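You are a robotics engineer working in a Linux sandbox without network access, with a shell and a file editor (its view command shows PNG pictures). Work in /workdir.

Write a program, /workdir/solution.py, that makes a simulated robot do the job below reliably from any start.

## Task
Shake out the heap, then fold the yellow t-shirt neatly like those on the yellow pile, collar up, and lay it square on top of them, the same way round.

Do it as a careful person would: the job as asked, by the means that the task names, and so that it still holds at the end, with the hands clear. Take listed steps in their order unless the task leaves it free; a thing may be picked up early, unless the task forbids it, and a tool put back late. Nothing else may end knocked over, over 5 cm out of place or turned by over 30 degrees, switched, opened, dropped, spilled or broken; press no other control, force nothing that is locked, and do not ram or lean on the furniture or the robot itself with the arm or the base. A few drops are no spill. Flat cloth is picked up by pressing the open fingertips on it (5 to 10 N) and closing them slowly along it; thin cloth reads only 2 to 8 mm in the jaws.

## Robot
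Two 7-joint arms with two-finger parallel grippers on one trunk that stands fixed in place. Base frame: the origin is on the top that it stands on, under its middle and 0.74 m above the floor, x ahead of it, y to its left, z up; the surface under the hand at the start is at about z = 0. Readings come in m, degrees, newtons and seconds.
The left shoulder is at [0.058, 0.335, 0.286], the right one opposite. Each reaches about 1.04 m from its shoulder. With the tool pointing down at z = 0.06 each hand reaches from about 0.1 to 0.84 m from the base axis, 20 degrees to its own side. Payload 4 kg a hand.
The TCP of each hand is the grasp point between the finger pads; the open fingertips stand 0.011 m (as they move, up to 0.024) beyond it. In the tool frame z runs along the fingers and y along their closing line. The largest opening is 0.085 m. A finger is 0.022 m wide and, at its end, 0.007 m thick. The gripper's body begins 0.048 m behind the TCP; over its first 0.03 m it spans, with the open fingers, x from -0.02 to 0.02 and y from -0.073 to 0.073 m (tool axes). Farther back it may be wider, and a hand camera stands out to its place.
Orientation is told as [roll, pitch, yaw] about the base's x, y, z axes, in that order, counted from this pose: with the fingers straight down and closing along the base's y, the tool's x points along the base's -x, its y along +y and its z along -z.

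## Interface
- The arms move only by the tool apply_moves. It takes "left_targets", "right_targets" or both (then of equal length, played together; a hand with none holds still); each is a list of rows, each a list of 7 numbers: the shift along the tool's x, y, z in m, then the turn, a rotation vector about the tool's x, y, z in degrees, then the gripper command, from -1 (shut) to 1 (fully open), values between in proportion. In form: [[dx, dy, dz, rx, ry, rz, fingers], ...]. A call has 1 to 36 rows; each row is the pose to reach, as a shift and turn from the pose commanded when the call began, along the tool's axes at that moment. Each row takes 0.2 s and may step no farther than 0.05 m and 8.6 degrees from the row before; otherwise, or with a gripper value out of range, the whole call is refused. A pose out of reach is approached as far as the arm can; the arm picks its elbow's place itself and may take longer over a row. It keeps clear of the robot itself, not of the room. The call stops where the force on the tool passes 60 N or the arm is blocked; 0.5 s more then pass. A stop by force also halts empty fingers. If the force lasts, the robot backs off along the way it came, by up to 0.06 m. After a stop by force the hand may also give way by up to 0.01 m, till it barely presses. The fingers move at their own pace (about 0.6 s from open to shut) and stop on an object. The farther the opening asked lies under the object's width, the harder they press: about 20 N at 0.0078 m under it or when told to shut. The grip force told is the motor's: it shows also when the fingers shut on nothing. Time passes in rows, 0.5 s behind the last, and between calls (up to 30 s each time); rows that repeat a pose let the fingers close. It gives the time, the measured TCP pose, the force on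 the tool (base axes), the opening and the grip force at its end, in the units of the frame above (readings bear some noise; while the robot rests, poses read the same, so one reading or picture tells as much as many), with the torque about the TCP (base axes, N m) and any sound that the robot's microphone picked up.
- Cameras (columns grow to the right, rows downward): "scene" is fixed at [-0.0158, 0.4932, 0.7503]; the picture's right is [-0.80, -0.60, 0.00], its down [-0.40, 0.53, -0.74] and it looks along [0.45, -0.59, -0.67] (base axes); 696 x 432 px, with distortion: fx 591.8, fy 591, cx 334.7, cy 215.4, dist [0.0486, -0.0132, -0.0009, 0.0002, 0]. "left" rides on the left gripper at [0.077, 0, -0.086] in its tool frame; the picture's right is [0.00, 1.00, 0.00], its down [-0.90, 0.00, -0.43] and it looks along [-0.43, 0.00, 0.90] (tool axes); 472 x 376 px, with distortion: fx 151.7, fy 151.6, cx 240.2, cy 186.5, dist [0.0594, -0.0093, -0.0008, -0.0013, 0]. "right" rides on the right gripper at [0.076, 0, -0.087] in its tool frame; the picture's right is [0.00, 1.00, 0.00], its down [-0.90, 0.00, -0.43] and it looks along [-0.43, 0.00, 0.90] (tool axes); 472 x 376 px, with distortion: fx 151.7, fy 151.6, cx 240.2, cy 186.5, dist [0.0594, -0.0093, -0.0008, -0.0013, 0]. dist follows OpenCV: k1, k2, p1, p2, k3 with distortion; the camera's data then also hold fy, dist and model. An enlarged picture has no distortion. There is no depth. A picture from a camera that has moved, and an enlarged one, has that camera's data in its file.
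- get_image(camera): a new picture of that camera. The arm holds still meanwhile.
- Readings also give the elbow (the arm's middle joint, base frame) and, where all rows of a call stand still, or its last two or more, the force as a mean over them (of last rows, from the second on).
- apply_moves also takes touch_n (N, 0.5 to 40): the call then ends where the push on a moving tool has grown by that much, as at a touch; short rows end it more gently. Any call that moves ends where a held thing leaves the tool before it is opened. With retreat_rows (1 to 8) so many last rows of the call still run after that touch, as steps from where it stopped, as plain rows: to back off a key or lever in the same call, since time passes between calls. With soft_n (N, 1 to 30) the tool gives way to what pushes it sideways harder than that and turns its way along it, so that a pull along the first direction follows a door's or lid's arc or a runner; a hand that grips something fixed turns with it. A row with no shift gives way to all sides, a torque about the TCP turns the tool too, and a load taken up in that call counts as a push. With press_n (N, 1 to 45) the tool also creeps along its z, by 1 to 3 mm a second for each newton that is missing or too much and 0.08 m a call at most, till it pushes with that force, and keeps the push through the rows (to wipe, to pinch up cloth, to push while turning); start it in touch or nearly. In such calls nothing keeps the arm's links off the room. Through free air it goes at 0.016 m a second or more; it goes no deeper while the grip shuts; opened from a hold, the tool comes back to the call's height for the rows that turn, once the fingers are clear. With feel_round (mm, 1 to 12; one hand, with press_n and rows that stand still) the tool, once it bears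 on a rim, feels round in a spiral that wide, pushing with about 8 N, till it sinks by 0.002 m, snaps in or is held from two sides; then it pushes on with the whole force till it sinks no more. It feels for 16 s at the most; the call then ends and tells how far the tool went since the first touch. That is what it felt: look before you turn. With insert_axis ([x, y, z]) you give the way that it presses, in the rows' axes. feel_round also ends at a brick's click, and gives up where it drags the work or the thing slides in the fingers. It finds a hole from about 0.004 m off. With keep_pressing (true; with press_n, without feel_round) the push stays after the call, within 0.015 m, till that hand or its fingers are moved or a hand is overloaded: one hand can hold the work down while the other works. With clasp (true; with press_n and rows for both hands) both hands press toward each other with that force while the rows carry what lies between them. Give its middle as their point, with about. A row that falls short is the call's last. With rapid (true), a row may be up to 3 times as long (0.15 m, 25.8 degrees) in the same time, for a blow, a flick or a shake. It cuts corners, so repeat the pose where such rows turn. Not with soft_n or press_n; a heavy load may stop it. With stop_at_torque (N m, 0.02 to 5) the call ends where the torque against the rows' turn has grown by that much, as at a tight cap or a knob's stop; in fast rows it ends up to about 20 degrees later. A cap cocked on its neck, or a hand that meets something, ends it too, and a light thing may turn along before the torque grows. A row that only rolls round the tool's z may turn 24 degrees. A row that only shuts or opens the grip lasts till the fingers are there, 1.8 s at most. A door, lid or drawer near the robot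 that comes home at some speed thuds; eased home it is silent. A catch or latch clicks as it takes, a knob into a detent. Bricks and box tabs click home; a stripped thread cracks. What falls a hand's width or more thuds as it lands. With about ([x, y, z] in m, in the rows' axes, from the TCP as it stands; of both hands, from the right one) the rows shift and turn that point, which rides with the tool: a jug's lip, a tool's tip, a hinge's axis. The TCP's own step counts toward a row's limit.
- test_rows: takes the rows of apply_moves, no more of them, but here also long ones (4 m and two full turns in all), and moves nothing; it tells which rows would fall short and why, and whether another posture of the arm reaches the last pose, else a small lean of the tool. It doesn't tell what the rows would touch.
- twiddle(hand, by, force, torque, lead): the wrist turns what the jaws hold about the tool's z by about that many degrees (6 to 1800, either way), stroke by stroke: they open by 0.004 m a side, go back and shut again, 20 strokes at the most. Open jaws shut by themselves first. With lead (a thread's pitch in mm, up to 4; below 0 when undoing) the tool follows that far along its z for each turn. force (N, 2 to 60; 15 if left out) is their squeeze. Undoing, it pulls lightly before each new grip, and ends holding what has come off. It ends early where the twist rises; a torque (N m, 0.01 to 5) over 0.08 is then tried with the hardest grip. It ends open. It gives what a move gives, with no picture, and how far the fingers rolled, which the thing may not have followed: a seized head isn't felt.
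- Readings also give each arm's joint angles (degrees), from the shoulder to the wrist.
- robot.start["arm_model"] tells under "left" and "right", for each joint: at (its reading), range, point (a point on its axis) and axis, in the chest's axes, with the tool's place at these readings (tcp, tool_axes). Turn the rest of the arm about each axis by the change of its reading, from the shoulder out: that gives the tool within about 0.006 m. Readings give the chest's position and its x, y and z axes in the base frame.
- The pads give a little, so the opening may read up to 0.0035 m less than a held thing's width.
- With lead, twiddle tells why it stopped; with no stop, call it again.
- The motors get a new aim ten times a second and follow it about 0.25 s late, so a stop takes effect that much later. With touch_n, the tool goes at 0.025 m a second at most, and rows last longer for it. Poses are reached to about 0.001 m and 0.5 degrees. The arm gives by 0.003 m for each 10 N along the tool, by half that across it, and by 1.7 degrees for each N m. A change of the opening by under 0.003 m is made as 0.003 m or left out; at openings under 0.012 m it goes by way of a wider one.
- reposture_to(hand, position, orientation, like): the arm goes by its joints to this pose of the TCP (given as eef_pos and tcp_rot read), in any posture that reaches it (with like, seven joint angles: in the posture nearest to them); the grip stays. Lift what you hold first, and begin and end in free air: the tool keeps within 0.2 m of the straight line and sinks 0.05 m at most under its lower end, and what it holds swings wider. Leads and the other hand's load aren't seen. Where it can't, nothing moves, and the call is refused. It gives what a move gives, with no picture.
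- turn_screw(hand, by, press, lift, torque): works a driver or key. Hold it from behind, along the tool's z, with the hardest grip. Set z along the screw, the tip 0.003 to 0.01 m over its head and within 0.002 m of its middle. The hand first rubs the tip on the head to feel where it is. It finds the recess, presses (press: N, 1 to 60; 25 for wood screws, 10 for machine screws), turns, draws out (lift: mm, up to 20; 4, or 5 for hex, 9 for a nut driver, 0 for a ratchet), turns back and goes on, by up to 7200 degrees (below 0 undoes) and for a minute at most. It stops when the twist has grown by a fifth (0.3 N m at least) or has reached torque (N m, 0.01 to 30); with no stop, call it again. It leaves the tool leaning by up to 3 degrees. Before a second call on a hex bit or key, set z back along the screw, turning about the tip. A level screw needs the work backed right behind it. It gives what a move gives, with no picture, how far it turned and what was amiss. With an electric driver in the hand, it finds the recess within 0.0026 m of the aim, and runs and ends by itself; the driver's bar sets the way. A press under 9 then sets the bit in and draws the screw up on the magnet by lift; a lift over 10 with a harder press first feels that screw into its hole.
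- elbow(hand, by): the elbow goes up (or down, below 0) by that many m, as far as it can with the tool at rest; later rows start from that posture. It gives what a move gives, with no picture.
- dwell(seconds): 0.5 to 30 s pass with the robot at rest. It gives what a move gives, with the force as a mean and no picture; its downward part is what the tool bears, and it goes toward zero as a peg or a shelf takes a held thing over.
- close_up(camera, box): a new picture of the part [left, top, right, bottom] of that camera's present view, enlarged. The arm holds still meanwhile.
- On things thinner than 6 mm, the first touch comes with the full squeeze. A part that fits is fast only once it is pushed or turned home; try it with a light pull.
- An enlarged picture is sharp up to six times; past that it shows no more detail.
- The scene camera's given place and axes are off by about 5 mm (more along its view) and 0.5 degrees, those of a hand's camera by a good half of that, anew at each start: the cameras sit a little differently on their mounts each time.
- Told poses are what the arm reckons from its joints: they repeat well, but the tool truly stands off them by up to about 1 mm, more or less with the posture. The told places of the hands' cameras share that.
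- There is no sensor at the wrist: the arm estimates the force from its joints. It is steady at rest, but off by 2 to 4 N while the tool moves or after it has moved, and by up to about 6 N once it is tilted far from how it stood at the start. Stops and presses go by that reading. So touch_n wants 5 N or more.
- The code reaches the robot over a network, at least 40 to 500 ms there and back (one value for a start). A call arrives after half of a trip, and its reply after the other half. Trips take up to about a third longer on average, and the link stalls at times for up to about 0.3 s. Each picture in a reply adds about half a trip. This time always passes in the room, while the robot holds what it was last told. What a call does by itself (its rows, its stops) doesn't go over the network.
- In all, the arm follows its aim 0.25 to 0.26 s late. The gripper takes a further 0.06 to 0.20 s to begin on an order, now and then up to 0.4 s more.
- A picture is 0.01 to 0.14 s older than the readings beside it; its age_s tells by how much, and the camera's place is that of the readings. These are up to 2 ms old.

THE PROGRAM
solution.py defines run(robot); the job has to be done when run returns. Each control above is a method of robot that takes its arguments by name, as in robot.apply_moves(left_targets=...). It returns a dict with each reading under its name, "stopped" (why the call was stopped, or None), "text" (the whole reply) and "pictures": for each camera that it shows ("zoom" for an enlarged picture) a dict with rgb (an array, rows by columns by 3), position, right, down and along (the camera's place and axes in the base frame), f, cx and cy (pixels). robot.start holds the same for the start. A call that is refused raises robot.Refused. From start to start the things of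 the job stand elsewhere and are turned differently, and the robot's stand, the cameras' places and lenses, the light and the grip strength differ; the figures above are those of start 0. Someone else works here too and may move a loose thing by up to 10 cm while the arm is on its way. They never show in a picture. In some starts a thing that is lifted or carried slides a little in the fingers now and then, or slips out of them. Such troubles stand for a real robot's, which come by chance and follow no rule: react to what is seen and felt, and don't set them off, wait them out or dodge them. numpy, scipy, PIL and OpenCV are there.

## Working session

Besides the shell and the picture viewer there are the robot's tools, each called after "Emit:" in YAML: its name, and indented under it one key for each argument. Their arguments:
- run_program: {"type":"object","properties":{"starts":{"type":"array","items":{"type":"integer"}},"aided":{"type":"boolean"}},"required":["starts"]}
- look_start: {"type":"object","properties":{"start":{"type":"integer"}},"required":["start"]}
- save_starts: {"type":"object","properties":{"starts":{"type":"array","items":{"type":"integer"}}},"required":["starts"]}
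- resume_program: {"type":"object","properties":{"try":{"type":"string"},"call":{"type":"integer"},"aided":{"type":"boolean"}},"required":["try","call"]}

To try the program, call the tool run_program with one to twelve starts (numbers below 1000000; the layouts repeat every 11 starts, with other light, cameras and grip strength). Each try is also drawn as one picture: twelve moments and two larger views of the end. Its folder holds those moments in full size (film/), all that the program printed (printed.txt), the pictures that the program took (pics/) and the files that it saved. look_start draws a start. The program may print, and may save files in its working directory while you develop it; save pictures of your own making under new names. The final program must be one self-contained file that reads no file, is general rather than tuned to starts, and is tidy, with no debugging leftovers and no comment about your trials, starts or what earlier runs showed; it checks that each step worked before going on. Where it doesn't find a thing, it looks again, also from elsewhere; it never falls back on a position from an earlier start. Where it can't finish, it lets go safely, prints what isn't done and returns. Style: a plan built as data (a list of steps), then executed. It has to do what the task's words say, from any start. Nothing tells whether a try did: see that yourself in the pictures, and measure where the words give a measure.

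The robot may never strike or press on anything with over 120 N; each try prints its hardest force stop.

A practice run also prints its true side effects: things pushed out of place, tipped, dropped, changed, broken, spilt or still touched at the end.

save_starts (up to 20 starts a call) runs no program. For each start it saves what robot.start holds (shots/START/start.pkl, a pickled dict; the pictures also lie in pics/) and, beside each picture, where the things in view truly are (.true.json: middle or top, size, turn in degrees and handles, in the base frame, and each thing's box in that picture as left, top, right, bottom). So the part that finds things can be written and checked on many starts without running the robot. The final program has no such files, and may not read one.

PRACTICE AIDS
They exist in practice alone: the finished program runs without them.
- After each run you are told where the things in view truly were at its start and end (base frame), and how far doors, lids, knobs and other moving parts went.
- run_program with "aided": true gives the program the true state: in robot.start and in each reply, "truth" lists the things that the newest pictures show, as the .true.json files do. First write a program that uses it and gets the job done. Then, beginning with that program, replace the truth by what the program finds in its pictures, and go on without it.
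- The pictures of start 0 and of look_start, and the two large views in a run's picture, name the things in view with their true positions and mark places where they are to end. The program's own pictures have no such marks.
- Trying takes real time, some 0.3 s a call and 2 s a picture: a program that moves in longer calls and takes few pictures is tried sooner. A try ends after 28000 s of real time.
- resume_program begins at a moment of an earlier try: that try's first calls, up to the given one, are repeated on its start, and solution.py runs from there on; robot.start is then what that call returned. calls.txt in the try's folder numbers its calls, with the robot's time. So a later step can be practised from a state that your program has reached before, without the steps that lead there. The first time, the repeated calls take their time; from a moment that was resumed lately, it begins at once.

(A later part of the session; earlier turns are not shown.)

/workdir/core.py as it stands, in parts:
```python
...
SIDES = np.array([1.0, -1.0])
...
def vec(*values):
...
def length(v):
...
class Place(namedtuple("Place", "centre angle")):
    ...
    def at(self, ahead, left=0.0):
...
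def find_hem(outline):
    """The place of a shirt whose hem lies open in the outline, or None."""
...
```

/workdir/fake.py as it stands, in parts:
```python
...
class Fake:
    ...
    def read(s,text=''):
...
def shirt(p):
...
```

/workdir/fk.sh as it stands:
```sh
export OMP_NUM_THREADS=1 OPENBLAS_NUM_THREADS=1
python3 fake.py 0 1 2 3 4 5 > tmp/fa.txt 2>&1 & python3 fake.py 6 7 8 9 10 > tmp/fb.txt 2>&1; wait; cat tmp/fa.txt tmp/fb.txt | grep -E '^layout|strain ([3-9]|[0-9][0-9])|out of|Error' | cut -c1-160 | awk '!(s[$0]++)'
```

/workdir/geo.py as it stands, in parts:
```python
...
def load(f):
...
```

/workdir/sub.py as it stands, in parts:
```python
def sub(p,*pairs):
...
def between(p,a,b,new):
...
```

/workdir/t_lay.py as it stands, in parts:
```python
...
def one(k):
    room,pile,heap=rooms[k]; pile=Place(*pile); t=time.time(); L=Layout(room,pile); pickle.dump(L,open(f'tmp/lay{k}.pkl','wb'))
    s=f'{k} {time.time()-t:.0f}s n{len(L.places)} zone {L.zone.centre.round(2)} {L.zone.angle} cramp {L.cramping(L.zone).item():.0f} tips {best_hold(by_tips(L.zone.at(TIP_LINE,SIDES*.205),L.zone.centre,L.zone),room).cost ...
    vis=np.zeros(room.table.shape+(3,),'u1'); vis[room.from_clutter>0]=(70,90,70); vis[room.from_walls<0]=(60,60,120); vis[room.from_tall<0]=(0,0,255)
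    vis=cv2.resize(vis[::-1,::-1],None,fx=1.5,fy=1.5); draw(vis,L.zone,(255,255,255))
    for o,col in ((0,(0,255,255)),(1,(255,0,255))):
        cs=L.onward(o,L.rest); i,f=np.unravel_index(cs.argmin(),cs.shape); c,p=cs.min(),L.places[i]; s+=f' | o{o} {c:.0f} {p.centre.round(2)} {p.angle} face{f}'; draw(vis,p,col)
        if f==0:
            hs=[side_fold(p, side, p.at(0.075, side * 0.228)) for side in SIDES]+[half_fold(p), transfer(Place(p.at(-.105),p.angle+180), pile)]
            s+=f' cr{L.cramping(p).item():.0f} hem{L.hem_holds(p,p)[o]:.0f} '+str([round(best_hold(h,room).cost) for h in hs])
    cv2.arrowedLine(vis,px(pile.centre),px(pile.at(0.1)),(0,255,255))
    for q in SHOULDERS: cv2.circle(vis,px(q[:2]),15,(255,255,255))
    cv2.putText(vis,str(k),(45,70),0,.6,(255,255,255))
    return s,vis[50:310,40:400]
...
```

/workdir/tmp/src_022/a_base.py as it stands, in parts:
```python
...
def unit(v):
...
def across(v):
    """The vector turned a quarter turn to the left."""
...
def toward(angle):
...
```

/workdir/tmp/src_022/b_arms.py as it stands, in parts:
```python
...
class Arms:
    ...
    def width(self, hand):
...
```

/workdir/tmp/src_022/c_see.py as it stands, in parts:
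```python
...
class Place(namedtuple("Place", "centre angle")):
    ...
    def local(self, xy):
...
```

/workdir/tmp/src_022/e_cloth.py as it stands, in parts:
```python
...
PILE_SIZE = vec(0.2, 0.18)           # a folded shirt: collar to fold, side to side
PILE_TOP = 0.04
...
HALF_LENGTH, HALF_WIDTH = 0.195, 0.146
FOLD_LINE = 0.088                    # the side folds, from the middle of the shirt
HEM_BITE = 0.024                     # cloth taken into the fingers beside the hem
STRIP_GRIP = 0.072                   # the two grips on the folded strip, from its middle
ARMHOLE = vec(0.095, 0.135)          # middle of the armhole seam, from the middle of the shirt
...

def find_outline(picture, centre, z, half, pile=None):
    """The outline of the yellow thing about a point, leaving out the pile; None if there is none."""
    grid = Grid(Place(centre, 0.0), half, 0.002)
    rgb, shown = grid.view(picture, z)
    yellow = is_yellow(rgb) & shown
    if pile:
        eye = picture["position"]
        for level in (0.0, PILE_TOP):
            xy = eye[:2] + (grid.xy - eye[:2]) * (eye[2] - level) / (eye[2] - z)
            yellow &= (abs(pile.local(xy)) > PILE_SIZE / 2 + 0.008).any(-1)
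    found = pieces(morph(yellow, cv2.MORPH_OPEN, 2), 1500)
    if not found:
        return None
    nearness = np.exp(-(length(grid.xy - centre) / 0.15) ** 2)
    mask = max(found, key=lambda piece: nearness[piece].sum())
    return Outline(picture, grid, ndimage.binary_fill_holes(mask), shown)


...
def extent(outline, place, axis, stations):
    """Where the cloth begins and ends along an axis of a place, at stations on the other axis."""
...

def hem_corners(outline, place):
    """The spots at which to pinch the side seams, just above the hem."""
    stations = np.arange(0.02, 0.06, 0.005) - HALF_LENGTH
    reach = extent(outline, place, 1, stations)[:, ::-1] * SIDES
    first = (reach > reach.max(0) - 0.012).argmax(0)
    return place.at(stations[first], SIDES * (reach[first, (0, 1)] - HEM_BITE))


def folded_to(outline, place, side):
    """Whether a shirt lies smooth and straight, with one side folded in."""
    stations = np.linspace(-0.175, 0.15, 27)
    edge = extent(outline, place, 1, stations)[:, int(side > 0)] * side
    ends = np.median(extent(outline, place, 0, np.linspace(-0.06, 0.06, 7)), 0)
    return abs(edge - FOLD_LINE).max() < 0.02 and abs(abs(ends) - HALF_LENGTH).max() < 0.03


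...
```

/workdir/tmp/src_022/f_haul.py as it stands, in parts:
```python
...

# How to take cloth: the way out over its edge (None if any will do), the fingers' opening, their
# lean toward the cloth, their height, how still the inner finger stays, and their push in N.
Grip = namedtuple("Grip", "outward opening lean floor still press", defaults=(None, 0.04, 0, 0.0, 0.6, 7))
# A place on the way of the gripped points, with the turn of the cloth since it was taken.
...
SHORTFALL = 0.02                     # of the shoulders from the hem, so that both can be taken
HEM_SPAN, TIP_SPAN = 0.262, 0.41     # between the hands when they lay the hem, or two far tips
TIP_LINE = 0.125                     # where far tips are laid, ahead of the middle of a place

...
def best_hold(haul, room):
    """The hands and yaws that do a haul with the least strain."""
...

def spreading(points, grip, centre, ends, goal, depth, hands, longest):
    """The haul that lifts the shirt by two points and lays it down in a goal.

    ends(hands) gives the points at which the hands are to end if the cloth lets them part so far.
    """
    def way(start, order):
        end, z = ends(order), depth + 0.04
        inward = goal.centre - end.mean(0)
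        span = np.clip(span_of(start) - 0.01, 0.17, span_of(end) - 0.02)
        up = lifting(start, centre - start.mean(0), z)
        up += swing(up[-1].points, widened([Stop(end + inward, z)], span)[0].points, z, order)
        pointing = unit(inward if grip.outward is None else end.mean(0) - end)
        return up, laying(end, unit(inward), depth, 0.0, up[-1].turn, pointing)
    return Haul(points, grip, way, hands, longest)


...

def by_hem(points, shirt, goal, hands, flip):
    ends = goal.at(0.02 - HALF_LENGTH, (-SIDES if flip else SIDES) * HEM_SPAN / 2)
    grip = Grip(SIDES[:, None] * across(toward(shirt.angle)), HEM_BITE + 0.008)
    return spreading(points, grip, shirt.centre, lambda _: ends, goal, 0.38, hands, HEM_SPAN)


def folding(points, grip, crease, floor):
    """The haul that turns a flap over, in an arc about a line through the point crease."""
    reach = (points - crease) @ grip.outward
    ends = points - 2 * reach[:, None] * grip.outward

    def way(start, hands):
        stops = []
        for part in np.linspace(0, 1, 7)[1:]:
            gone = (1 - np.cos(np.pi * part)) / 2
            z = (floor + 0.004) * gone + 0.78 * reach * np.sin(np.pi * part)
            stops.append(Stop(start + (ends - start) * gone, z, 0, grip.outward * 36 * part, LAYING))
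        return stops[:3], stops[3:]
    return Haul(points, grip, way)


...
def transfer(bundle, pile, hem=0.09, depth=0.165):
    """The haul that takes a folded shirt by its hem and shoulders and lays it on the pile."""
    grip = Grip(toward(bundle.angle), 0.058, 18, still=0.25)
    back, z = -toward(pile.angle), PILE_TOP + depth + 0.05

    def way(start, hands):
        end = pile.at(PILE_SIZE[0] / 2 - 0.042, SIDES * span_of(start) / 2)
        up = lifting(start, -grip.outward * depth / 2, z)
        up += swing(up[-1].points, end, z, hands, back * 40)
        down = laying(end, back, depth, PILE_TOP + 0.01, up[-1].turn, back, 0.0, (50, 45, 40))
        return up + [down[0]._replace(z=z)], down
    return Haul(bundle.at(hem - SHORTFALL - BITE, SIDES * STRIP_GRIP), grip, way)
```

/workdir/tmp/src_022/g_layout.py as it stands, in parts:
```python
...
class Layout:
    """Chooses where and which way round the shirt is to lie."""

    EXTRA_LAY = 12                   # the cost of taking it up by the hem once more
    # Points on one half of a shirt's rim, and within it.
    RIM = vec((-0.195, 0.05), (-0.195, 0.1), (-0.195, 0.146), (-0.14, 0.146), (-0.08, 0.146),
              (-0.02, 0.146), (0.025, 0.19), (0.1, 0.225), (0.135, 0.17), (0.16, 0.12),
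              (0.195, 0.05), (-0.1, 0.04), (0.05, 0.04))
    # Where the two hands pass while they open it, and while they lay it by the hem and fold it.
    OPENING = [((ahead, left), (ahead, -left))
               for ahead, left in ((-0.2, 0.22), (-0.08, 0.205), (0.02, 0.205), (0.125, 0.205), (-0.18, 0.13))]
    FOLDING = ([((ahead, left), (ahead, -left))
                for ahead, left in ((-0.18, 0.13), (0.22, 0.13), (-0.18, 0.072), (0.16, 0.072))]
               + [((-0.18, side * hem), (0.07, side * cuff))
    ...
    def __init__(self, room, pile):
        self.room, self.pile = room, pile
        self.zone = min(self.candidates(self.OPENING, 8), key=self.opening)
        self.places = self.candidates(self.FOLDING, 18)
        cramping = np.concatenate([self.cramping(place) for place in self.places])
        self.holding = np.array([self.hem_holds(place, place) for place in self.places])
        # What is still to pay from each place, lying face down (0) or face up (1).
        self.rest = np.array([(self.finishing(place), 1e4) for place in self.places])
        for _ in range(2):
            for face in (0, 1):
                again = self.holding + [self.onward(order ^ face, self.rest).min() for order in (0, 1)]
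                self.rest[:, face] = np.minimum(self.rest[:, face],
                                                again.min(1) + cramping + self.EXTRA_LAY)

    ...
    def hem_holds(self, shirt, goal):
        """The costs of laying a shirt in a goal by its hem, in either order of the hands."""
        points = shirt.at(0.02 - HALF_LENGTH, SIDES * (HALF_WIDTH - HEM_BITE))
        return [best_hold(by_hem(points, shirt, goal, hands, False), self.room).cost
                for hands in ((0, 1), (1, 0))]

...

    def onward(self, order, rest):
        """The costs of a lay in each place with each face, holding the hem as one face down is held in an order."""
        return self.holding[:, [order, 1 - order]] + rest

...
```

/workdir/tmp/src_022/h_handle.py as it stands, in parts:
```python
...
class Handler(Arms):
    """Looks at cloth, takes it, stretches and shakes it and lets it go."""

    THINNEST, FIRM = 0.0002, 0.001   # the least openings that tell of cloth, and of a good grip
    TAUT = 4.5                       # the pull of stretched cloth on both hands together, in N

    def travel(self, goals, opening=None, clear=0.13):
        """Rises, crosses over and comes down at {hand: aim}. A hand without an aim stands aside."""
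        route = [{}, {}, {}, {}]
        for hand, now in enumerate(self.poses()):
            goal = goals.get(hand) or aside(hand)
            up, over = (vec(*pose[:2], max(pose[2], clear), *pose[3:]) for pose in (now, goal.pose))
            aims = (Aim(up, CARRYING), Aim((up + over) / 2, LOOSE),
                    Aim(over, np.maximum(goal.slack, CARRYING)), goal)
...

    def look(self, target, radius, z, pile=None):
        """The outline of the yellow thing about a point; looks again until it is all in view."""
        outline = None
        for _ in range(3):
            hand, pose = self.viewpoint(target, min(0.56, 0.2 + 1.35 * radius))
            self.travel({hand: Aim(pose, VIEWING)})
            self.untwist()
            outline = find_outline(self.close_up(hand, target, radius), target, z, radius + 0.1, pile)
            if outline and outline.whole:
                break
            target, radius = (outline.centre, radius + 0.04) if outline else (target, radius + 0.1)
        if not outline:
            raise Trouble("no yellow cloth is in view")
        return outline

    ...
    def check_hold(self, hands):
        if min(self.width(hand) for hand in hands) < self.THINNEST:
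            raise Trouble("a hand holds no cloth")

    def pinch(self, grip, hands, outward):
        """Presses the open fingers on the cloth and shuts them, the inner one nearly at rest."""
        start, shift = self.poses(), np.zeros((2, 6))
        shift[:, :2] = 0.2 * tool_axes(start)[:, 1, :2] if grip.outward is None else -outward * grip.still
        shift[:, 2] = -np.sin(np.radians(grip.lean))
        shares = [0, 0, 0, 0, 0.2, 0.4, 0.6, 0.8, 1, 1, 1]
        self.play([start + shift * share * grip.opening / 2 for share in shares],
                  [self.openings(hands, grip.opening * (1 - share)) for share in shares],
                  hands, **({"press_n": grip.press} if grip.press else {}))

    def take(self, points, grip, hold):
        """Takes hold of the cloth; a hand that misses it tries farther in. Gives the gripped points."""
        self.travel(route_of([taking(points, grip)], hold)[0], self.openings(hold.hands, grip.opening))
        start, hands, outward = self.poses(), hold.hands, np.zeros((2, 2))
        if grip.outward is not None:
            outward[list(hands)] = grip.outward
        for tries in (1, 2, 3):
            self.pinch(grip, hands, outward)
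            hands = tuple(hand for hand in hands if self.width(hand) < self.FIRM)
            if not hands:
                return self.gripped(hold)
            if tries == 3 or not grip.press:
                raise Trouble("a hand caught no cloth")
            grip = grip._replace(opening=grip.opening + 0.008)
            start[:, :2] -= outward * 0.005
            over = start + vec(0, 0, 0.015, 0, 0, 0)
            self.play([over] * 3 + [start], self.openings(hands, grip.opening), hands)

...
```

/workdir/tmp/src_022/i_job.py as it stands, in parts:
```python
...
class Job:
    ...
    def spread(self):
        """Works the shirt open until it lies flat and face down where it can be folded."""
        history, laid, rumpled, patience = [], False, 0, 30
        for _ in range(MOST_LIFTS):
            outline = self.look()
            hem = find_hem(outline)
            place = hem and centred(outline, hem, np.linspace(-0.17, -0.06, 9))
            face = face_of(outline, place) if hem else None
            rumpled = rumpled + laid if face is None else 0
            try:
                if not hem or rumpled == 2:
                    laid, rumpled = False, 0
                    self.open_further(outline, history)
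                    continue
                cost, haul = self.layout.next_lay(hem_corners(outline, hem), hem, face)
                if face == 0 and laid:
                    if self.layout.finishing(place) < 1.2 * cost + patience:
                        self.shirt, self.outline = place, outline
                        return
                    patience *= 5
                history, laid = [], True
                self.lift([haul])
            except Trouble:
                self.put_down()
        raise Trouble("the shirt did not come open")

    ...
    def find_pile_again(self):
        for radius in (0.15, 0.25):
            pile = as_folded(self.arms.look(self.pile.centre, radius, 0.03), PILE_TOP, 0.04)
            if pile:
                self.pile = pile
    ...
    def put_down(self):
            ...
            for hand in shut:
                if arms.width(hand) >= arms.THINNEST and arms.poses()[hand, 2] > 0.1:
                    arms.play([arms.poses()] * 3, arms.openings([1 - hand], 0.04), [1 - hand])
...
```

```bash
cd /workdir; cat sub.py; cat fake.py; cat > ed.py <<'E'
from sub import *
sub('src/f_haul.py',
('''# lean toward the cloth, their height, how still the inner finger stays, and their push in N.
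Grip = namedtuple("Grip", "outward opening lean floor still press", defaults=(None, 0.04, 0, 0.0, 0.6, 7))''',
'''# lean toward the cloth, the least thickness to be caught, their height, and their push in N.
Grip = namedtuple("Grip", "outward opening lean thick floor press", defaults=(None, 0.04, 0, FIRM, 0.0, 7))'''),
('''# How to take cloth:''','''THINNEST, FIRM = 0.0002, 0.001       # the least openings that tell of cloth, and of a good grip

# How to take cloth:'''),
('''HEM_SPAN, TIP_SPAN = 0.262, 0.41     # between the hands when they lay the hem, or two far tips
''','''TIP_SPAN = 0.41                      # between the hands when they lay two far tips
'''),
('''def spreading(points, grip, centre, ends, goal, depth, hands, longest):''','''def spreading(points, grip, centre, ends, goal, depth, hands, longest, sideways=False):'''),
('''    ends(hands) gives the points at which the hands are to end if the cloth lets them part so far.
''','''    ends(hands) gives the points at which the hands are to end if the cloth lets them part so far.
    The fingers end pointing along the cloth, or sideways toward one another.
'''),
('''unit(inward if grip.outward is None else end.mean(0) - end)''','''unit(end.mean(0) - end if sideways else inward)'''),
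('''    grip = Grip(toward(bundle.angle), 0.058, 18, still=0.25)''','''    grip = Grip(toward(bundle.angle), 0.042, 7, 0.005)'''),
)
between('src/f_haul.py','def by_hem(','def folding(','''def by_hem(corners, shirt, goal, hands, flip):
    """The haul that lays a shirt by the corners of its hem.

    Held at the side seams, both plies lie even, but only a grip over the hem lets them turn over.
    """
    ahead, outward = toward(shirt.angle), SIDES[:, None] * across(toward(shirt.angle))
    if flip:
        points, grip, span = corners + ahead * 0.022 - outward * 0.012, Grip(-ahead, 0.032), 0.275
    else:
        points, grip, span = corners + ahead * 0.02 - outward * 0.024, Grip(outward, 0.032), 0.262
    ends = goal.at(0.018 - HALF_LENGTH, (-SIDES if flip else SIDES) * span / 2)
    return spreading(points, grip, shirt.centre, lambda _: ends, goal, 0.38, hands, span, not flip)


''')
between('src/e_cloth.py','def hem_corners(','def folded_to(','''def hem_corners(outline, place):
    """Where the side seams meet the hem, or the turned-in corners just above it."""
    hem = extent(outline, place, 0, SIDES * (HALF_WIDTH - 0.03))[:, 0]
    corners = []
    for start, side in zip(hem, SIDES):
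        stations = start + np.arange(0, 0.04, 0.005)
        reach = (extent(outline, place, 1, stations + 0.02) * side).max(1)
        first = np.argmax(reach > reach.max() - 0.012)
        corners.append(place.at(stations[first], side * reach[first]))
    return vec(*corners)


''')
sub('src/e_cloth.py',('''HEM_BITE = 0.024                     # cloth taken into the fingers beside the hem
''',''),('FOLD_LINE = 0.088 ','FOLD_LINE = 0.085 '),('STRIP_GRIP = 0.072 ','STRIP_GRIP = 0.07  '),
('def find_outline(picture, centre, z, half, pile=None):\n    """The outline of the yellow thing about a point, leaving out the pile; None if there is none."""',
 'def find_outline(picture, centre, z, half, other=None):\n    """The outline of the yellow thing about a point, leaving out a folded other; None if there is none."""'),
('    if pile:\n        eye','    if other:\n        eye'),('abs(pile.local(xy)) > PILE_SIZE / 2 + 0.008','abs(other.local(xy)) > PILE_SIZE / 2 + 0.008'))
sub('src/g_layout.py',
('''    EXTRA_LAY = 12                   # the cost of taking it up by the hem once more
''','''    EXTRA_LAY = 12                   # the cost of taking it up by the hem once more
    FLIP = 8                         # and of turning it over on the way
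'''),
('''[self.onward(order ^ face, self.rest).min() for order in (0, 1)]''','''[self.onward(order, face, self.rest).min() for order in (0, 1)]'''),
('''        points = shirt.at(0.02 - HALF_LENGTH, SIDES * (HALF_WIDTH - HEM_BITE))
        return [best_hold(by_hem(points, shirt''','''        corners = shirt.at(-HALF_LENGTH, SIDES * HALF_WIDTH)
        return [best_hold(by_hem(corners, shirt'''))
s=open('src/g_layout.py').read(); s=s[:s.index('    def onward(')]+'''    def onward(self, order, face, rest):
        """The costs of a lay in each place with each face, for a face and an order of the hands."""
        return self.holding[:, [order ^ face, 1 - order ^ face]] + self.FLIP * (np.arange(2) != face) + rest

    def next_lay(self, corners, shirt, face):
        """The cost and haul of the best lay by the hem's corners. The face may be unknown (None)."""
        rest = self.rest if face is not None else self.rest.mean(1, keepdims=True) * vec(1, 1)
        face, choices = face or 0, []
        for order in (0, 1):
            costs = self.onward(order, face, rest)
            for index, new_face in zip(*np.unravel_index(costs.argsort(None)[:5], costs.shape)):
                flip = new_face != face
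                haul = by_hem(corners, shirt, self.places[index], (order, 1 - order), flip)
                choices.append((best_hold(haul, self.room).cost + self.FLIP * flip + rest[index, new_face], haul))
        return min(choices, key=lambda choice: choice[0])
'''.replace('[order ^ face, 1 - order ^ face]','[order ^ face, order ^ face ^ 1]'); open('src/g_layout.py','w').write(s)
sub('src/h_handle.py',
('''    THINNEST, FIRM = 0.0002, 0.001   # the least openings that tell of cloth, and of a good grip
''',''),('self.THINNEST','THINNEST'),
('else -outward * grip.still','else -0.6 * outward'),
('''self.width(hand) < self.FIRM)''','''self.width(hand) < (grip.thick if tries < 3 else FIRM))'''),
('def look(self, target, radius, z, pile=None)','def look(self, target, radius, z, other=None)'),('radius + 0.1, pile)','radius + 0.1, other)'))
sub('src/i_job.py',('arms.THINNEST','THINNEST'),
('self.arms.look(self.pile.centre, radius, 0.03), PILE_TOP','self.arms.look(self.pile.centre, radius, 0.03, self.shirt), PILE_TOP'),
('[], False, 0, 30','[], False, 0, 15'),('< 1.2 * cost + patience','< cost + patience'))
sub('t_lay.py',('L.onward(o,L.rest)','L.onward(o,0,L.rest)'))
E
python3 ed.py && ./build.sh && export OMP_NUM_THREADS=1 OPENBLAS_NUM_THREADS=1 && time python3 t_lay.py
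```

```text
def sub(p,*pairs):
    s=open(p).read()
    for a,b in pairs:
        assert s.count(a)==1,(p,a,s.count(a)); s=s.replace(a,b)
    open(p,'w').write(s)
def between(p,a,b,new):
    s=open(p).read(); i=s.index(a); j=s.index(b,i) if b else len(s); open(p,'w').write(s[:i]+new+s[j:])
"""offline kinematic stand-in: checks code paths and strain"""
import sys,os,pickle; sys.path.insert(0,'/workdir')
D='/workdir/tmp/fake'+sys.argv[1]; os.makedirs(D,exist_ok=True); os.chdir(D)
import core,hooks
from core import *
from hooks import log,R
import kin
LIM=vec(175,126,175,145,175,117,175)
def jac(h,q):
    tcp,ax,P,A=kin.fk(h,q); return tcp,ax,np.r_[np.cross(A,tcp-P).T,A.T]
def ik(h,q,p,A,n=3):
    q=np.array(q,float)
    for it in range(n):
        t,ax,J=jac(h,q); e=np.r_[p-t,Rotation.from_matrix(A.T@ax).as_rotvec()]
        d=np.degrees(J.T@np.linalg.solve(J@J.T+1e-5*np.eye(6),e)); free=(abs(q+d)<LIM-2)|(q*d<0); J=J*free
        d=np.degrees(J.T@np.linalg.solve(J@J.T+1e-5*np.eye(6),e)); q=np.clip(q+d*min(1,25/abs(d).max()),-LIM,LIM)
    return q
class Fake:
    class Refused(Exception): pass
    def __init__(s):
        s.t=0; s.axes=[tool_axes(vec(0,0,0,180,0,0))]*2; s.tcp=[vec(.3,.24,.43),vec(.3,-.24,.43)]; s.w=[.085,.085]; s.poly=None
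        s.q=[ik(h,vec(20,-10,0,95,0,95,0),s.tcp[h],s.axes[h],20) for h in (0,1)]
        s.start=s.read(); s.start.update({'arm_model':kin.M,'chest position':[0,0,.2859]})
    def read(s,text=''):
        r={'stopped':None,'text':text,'time_s':round(s.t,1)}
        for h,n in enumerate(HANDS):
            A=s.axes[h]; r[n+'_eef_pos']=s.tcp[h].tolist(); r[n+'_tcp_rot']=Rotation.from_matrix(A.T*vec(-1,1,-1)).as_euler('xyz',degrees=True).tolist()
            r[n+'_gripper_width']=max(s.w[h],.004); r[n+'_wrist_force']=[0,0,0]; r[n+'_elbow']=kin.fk(h,s.q[h])[2][3].tolist()
            r[n+'_joint angles']=s.q[h].tolist()
        return r
    def apply_moves(s,rapid=False,**kw):
        rows={h:np.array(kw[n+'_targets']) for h,n in enumerate(HANDS) if kw.get(n+'_targets')}; k=3 if rapid else 1
        for h,r in rows.items():
            assert len(r)<=36
            rot=Rotation.from_rotvec(np.r_[[[0,0,0]],r[:,3:6]],degrees=True); st=np.degrees((rot[:-1].inv()*rot[1:]).magnitude()).max(); sh=length(np.diff(np.r_[[[0,0,0]],r[:,:3]],axis=0)).max()
            if st>8.6*k or sh>.05*k: raise s.Refused(f'step {st:.1f} {sh:.3f}')
        P0,A0=list(s.tcp),list(s.axes); s.t+=.8
        for i in range(len(r)):
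            s.t+=.2
            for h,r in rows.items():
                p=P0[h]+r[i,:3]@A0[h]; A=Rotation.from_rotvec(r[i,3:6],degrees=True).as_matrix().T@A0[h]
                Am=(Rotation.from_matrix([s.axes[h],A]).mean()).as_matrix()
                q=ik(h,ik(h,s.q[h],(p+s.tcp[h])/2,Am,3),p,A,5)
                if abs(kin.fk(h,q)[1]-A).max()>.04 or length(kin.fk(h,q)[0]-p)>.004: return s.read(f'{HANDS[h]} hand out of reach row {i} J{np.argmax(abs(q)-LIM)+1} {R(q,0)}')
                s.q[h],s.tcp[h],s.axes[h]=q,p,A; s.w[h]=(r[i,6]+1)*.0425
        return s.read()
    def elbow(s,hand,by):
        h=HANDS.index(hand); z=lambda q:kin.fk(h,q)[2][3][2]; goal=z(s.q[h])+by; s.t+=3
        for _ in range(80):
            nv=np.linalg.svd(jac(h,s.q[h])[2])[2][-1]; q=max((ik(h,s.q[h]+nv*d,s.tcp[h],s.axes[h],1) for d in (3,-3)),key=z)
            if z(q)<=z(s.q[h]) or z(s.q[h])>goal or (abs(q)>LIM).any(): break
            s.q[h]=q
        return s.read()
    def reposture_to(s,hand,position,orientation,like):
        h=HANDS.index(hand); s.q[h]=ik(h,like,s.tcp[h],s.axes[h],30); s.t+=8; return s.read()
    def cam(s,h):
        A=s.axes[h]; return dict(position=s.tcp[h]+vec(.077,0,-.086)@A,right=A[1],down=unit(vec(-.9,0,-.43))@A,along=unit(vec(-.43,0,.9))@A,f=151.7,cx=240,cy=186,rgb=np.full((376,472,3),90,'u1'))
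    def get_image(s,camera): return {'pictures':{camera:s.cam(HANDS.index(camera))}}
    def close_up(s,camera,box):
        c=s.cam(HANDS.index(camera)); k=min(472/(box[2]-box[0]),376/(box[3]-box[1])); c.update(f=c['f']*k,cx=236+(c['cx']-(box[0]+box[2])/2)*k,cy=188+(c['cy']-(box[1]+box[3])/2)*k)
        for poly in s.poly:
            u,v,_=project(c,raised(poly,0.005)); cv2.fillPoly(c['rgb'],[np.c_[u,v].round().astype('i4')],(200,150,30))
        return {'pictures':{'zoom':c}}
def shirt(p):
    half=[(-0.195,0.146),(0.035,0.146),(0.02,0.19),(0.105,0.235),(0.155,0.122),(0.195,0.05)]
    return np.array([p.at(a,b) for a,b in half]+[p.at(a,-b) for a,b in half[::-1]])
def rect(p,a0,a1,b): return np.array([p.at(a0,b),p.at(a1,b),p.at(a1,-b),p.at(a0,-b)])
if __name__=='__main__':
    hooks.install(); rooms=pickle.load(open('/workdir/tmp/rooms.pkl','rb'))
    for k in map(int,sys.argv[1:]):
      for face in (0,1):
        if os.path.exists('log.txt'): os.remove('log.txt')
        room,pile,heap=rooms[k]; f=Fake(); job=Job(hooks.Spy(f)); job.arms.room=room; job.pile=Place(*pile); job.centre=heap; job.layout=L=pickle.load(open(f'/workdir/tmp/lay{k}.pkl','rb')); z=L.zone
        f.poly=[rect(Place(heap,0),-.07,.07,.07)]; n=[0]; F=[face]; lay=job.lift; nl=L.next_lay
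        core.face_of=lambda o,p: None if n[0]==4 else F[0]
        def lay2(*c):
            h=c[0][0]
            if h.grip.outward is not None:
                d=h.way(h.points,h.hands)[1]; e=d[-1].points; inw=d[0].points.mean(0)-e.mean(0)
                F[0]^=int(across(inw)@(e[0]-e[1])<0)
            lay(*c); n[0]+=1
            if n[0]<=1: p=rect(z,.03,.11,.17)
            if n[0]==2: p=rect(z,.03,.11,.22)
            if n[0]==3: p=np.array([z.at(.13,.22),z.at(.13,-.22),z.at(-.14,.05)])
            if n[0]==4: p=shirt(Place(z.at(-.02),z.angle))
            if n[0]>4: p=job.left_at; b=bearing(job.centre-p.mean(0)); p=shirt(Place(p.mean(0)+toward(b)*.175,b))
            f.poly=[p]
        job.lift=lay2; core.folded_to=lambda *a:True; core.as_folded=lambda o,z,t: job.pile if z>.03 else Place(job.shirt.at(-.1),job.shirt.angle+180)
        try:
            job.shake_out(); job.spread(); job.fold_side(1); job.fold_side(-1); f.poly=[rect(job.shirt,-.195,0,.09),rect(job.pile,-.09,.09,.09)]; job.fold_in_half(); job.lay_on_pile(); res='ok'
        except (Trouble,Fake.Refused) as e: res=repr(e)
        print('layout',k,'face',face,'t',round(f.t),'lays',n[0],res,flush=True); os.system(f"cp log.txt ../fake_{k}_{face}.txt; grep -E '^> take|strain|drift|^!|out of reach|elbow|repos' log.txt | cut -c1-170 | grep -B1 -E 'strain|drift|^!|out of|elbow|repos' | grep -v '^--' | sed -E 's/ l \\[.*//'")
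0 24s n18 zone [ 0.48 -0.02] 30 cramp 7 tips 6 | o0 88 [0.53 0.02] 270 face0 cr4 hem14 [54, 2, 15, 303] | o1 25 [ 0.38 -0.12] 210 face0 cr4 hem1 [20, 2, 9, 4]
1 31s n18 zone [0.43 0.21] 315 cramp 3 tips 10 | o0 122 [0.39 0.16] 60 face0 cr23 hem15 [13, 9, 39, 28] | o1 60 [0.33 0.16] 225 face0 cr10 hem5 [4, 31, 19, 19]
2 22s n18 zone [0.47 0.16] 315 cramp 0 tips 2 | o0 26 [0.46 0.09] 90 face0 cr1 hem7 [5, 4, 6, 5] | o1 21 [0.48 0.13] 105 face0 cr1 hem7 [5, 3, 5, 4]
3 23s n18 zone [0.49 0.19] 165 cramp 0 tips 3 | o0 41 [0.51 0.16] 105 face0 cr1 hem23 [8, 7, 5, 3] | o1 26 [0.51 0.16] 105 face0 cr1 hem8 [8, 7, 5, 3]
4 19s n18 zone [ 0.47 -0.01] 180 cramp 0 tips 5 | o0 54 [0.46 0.03] 270 face0 cr0 hem6 [4, 3, 5, 38] | o1 20 [ 0.38 -0.11] 210 face0 cr1 hem1 [9, 4, 9, 4]
5 25s n18 zone [0.46 0.37] 345 cramp 0 tips 5 | o0 101 [0.52 0.02] 270 face0 cr4 hem17 [40, 4, 13, 314] | o1 34 [ 0.43 -0.06] 240 face0 cr11 hem6 [4, 1, 7, 4]
6 27s n18 zone [ 0.43 -0.09] 285 cramp 45 tips 10 | o0 150 [ 0.45 -0.06] 285 face0 cr63 hem9 [23, 5, 51, 17] | o1 58 [ 0.35 -0.09] 210 face0 cr18 hem8 [55, 4, 16, 5]
7 22s n18 zone [ 0.36 -0.02] 195 cramp 8 tips 7 | o0 52 [ 0.3  -0.06] 255 face0 cr8 hem9 [4, 12, 4, 20] | o1 41 [ 0.37 -0.04] 195 face0 cr1 hem1 [4, 0, 23, 14]
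8 25s n18 zone [ 0.43 -0.05] 285 cramp 5 tips 7 | o0 59 [ 0.44 -0.04] 285 face0 cr8 hem6 [12, 4, 18, 18] | o1 35 [ 0.34 -0.05] 210 face0 cr2 hem5 [18, 2, 17, 8]
9 25s n18 zone [0.34 0.21] 135 cramp 0 tips 2 | o0 70 [0.41 0.23] 120 face0 cr0 hem33 [6, 12, 10, 9] | o1 42 [0.41 0.23] 120 face0 cr0 hem5 [6, 12, 10, 9]
10 23s n18 zone [ 0.44 -0.08] 285 cramp 41 tips 12 | o0 62 [ 0.25 -0.07] 255 face0 cr15 hem6 [5, 54, 11, 12] | o1 49 [ 0.39 -0.07] 195 face0 cr11 hem3 [71, 1, 20, 5]
real	2m34.482s
user	4m49.220s
sys	0m0.322s
```

```bash
cd /workdir; export OMP_NUM_THREADS=1 OPENBLAS_NUM_THREADS=1; time bash fk.sh; cat > t_hc.py <<'E'
import sys,glob,pickle,re
from core import *
from tools import montage
ims=[]; errs=[]
for d in sorted(glob.glob('runs/02[12]_start*')):
    pile=pickle.load(open(d+'/room.pkl','rb'))[1] if glob.glob(d+'/room.pkl') else None
    for f in sorted(glob.glob(d+'/o*.pkl')):
        pic,target,radius,z,t=pickle.load(open(f,'rb'))
        if radius<.28 or not t: continue
        o=find_outline(pic,target,z,radius+.1,pile); h=o and find_hem(o)
        if not h: continue
        c=hem_corners(o,h); T=np.array(t['own_corners'])[:2,:2]
        if length(c[0]-T[0])>length(c[0]-T[1]): T=T[::-1]
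        e=(h.local(c)-h.local(T))*np.c_[vec(1,1),SIDES]; errs.append(e); print(f[-14:-4],(e*1000).round().tolist())
print(np.median(np.concatenate(errs),0))
E
python3 t_hc.py | column -c 200
```

```text
layout 0 face 0 t 311 lays 7 ok
layout 0 face 1 t 222 lays 5 ok
layout 1 face 0 t 247 lays 5 ok
layout 1 face 1 t 268 lays 6 ok
layout 2 face 0 t 270 lays 6 ok
layout 2 face 1 t 265 lays 6 ok
layout 3 face 0 t 250 lays 5 ok
layout 3 face 1 t 271 lays 6 ok
layout 4 face 0 t 250 lays 5 ok
layout 4 face 1 t 303 lays 7 ok
layout 5 face 0 t 262 lays 6 ok
layout 5 face 1 t 265 lays 6 ok
layout 6 face 0 t 239 lays 5 ok
  strain 3.1 bend- 7 at 13 of 14 [[0.57, -0.12, 0.0, 209.46, -0.04, -0.04], [0.39, -0.32, 0.01, 230.85, 7.53, 10.24]]
  strain 3.4 bend- 7 at 0 of 8 [[0.57, -0.11, 0.0, 209.46, -0.04, -0.04], [0.38, -0.31, 0.01, 230.85, 7.53, 10.24]]
layout 6 face 1 t 301 lays 7 ok
layout 7 face 0 t 229 lays 5 ok
layout 7 face 1 t 267 lays 6 ok
layout 8 face 0 t 246 lays 5 ok
layout 8 face 1 t 307 lays 7 ok
layout 9 face 0 t 237 lays 5 ok
layout 9 face 1 t 275 lays 6 ok
  strain 3.5 apartL 24 at 0 of 3 [[0.38, 0.0, 0.01, 206.87, 7.05, -2.0], [0.62, 0.16, 0.02, 357.74, 1.22, 11.04]]
layout 10 face 0 t 248 lays 5 ok
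layout 10 face 1 t 278 lays 6 ok
real	2m55.042s
user	5m14.221s
sys	0m1.804s
bash: column: command not found
Exception ignored on flushing sys.stdout:
BrokenPipeError: [Errno 32] Broken pipe
```

```bash
cd /workdir; export OMP_NUM_THREADS=1 OPENBLAS_NUM_THREADS=1; python3 t_hc.py | tr -d ' ' | sed 's/\.0//g' | paste - - - - | cut -c1-200
```

```text
art110/o11[[-16,10],[4,0]]	art110/o12[[-10,8],[-27,18]]	art110/o13[[-6,5],[-30,17]]	art111/o05[[-2,17],[2,2]]
art111/o06[[-5,10],[-0,1]]	art113/o08[[-7,17],[-6,-2]]	art113/o09[[-8,1],[-23,18]]	art114/o09[[-52,48],[-22,-8]]
art114/o11[[-20,-6],[-79,35]]	art114/o14[[-18,-4],[-56,25]]	art115/o06[[1,4],[2,-6]]	art115/o07[[-4,-1],[-4,-7]]
art115/o08[[-4,-1],[-4,-4]]	art116/o06[[-5,1],[-14,2]]	art116/o07[[-13,23],[-20,10]]	art117/o08[[-2,10],[3,-2]]
art117/o09[[-6,11],[1,4]]	art118/o07[[1,-6],[-4,14]]	art118/o08[[-14,8],[-1,7]]	art118/o09[[7,-2],[-12,7]]
art119/o13[[1,4],[1,14]]	art119/o14[[1,8],[2,8]]	art120/o06[[-1,2],[4,-5]]	art121/o09[[-1,4],[2,4]]
art121/o10[[-15,12],[-28,3]]	art122/o06[[-3,10],[-8,2]]	art122/o07[[-40,2],[-37,8]]	art122/o08[[-41,2],[-19,17]]
art123/o06[[-10,-1],[-8,10]]	art123/o07[[-15,-3],[-8,2]]	art124/o06[[-4,0],[-9,7]]	art124/o07[[-26,11],[-39,1]]
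art124/o08[[-24,17],[-43,10]]	art124/o09[[-22,23],[-4,3]]	art124/o10[[-40,283],[-199,9]]	art124/o11[[-3,294],[-173,-4]]
art124/o12[[-44,15],[-205,295]]	art124/o14[[-7,12],[-2,-2]]	art124/o15[[-47,7],[-30,3]]	art125/o06[[-5,13],[-13,9]]
art125/o07[[-11,4],[-7,8]]	art125/o08[[-12,5],[-14,2]]	art125/o09[[-18,15],[-34,13]]	art125/o10[[-17,9],[-28,11]]
art125/o11[[-4,12],[-2,-5]]	art125/o12[[-4,-1],[-6,4]]	art126/o14[[3,1],[6,-1]]	art126/o15[[-40,-0],[-39,-3]]
art127/o06[[-14,16],[-8,11]]	art127/o07[[-16,4],[-6,6]]	art128/o05[[-7,11],[2,-1]]	art128/o06[[-45,-6],[-34,2]]
art128/o07[[-28,9],[-28,6]]	art128/o08[[-8,4],[-2,-2]]	art128/o09[[-44,4],[-39,6]]	art128/o10[[-41,-1],[-42,9]]
art128/o11[[-34,30],[-210,330]]	art128/o14[[-3,10],[-4,-1]]	art128/o15[[-36,-1],[-50,5]]	art128/o16[[-39,5],[-46,4]]
art129/o04[[-3,4],[-3,5]]	art129/o05[[-14,0],[1,7]]	art129/o06[[-7,-5],[2,5]]	art130/o05[[-9,-0],[-4,4]]
art130/o06[[-13,-2],[-3,3]]	art131/o05[[-1,2],[-2,1]]	art131/o06[[-50,22],[-54,2]]	art131/o07[[-57,21],[-52,4]]
art131/o12[[-13,2],[-0,1]]	art131/o13[[-52,-1],[-57,12]]	art131/o14[[-44,0],[-54,7]]	art132/o06[[-9,9],[-4,4]]
art132/o07[[-36,3],[-39,14]]	art132/o08[[-32,1],[-36,13]]	art132/o13[[-0,9],[4,8]]	art132/o14[[-42,-1],[-42,4]]
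art132/o15[[-43,0],[-24,3]]	art136/o05[[-3,-3],[-1,5]]	art136/o06[[-2,10],[-1,-1]]	art136/o07[[-5,1],[-4,-0]]
art136/o08[[-41,14],[-41,-1]]	art136/o09[[-35,10],[-40,4]]	art136/o12[[1,1],[2,-3]]	art136/o13[[-7,3],[-1,-4]]
[-0099777700403762]			
```

```bash
cd /workdir; cat dev_main.py
sed -i 's/LIMIT\[0\]=[0-9*]*/LIMIT[0]=52*60/' dev_main.py; cp dev_main.py solution.py; cp -r src tmp/src_023; grep LIMIT solution.py
```

```text
import sys; sys.path.insert(0,'/workdir')
import core, hooks, traceback
hooks.install(); hooks.LIMIT[0]=45*60
def run(robot):
    try: core.run(hooks.Spy(robot))
    except Exception as e: hooks.log(traceback.format_exc()); print('CRASH',repr(e)[:80])
hooks.install(); hooks.LIMIT[0]=52*60
```

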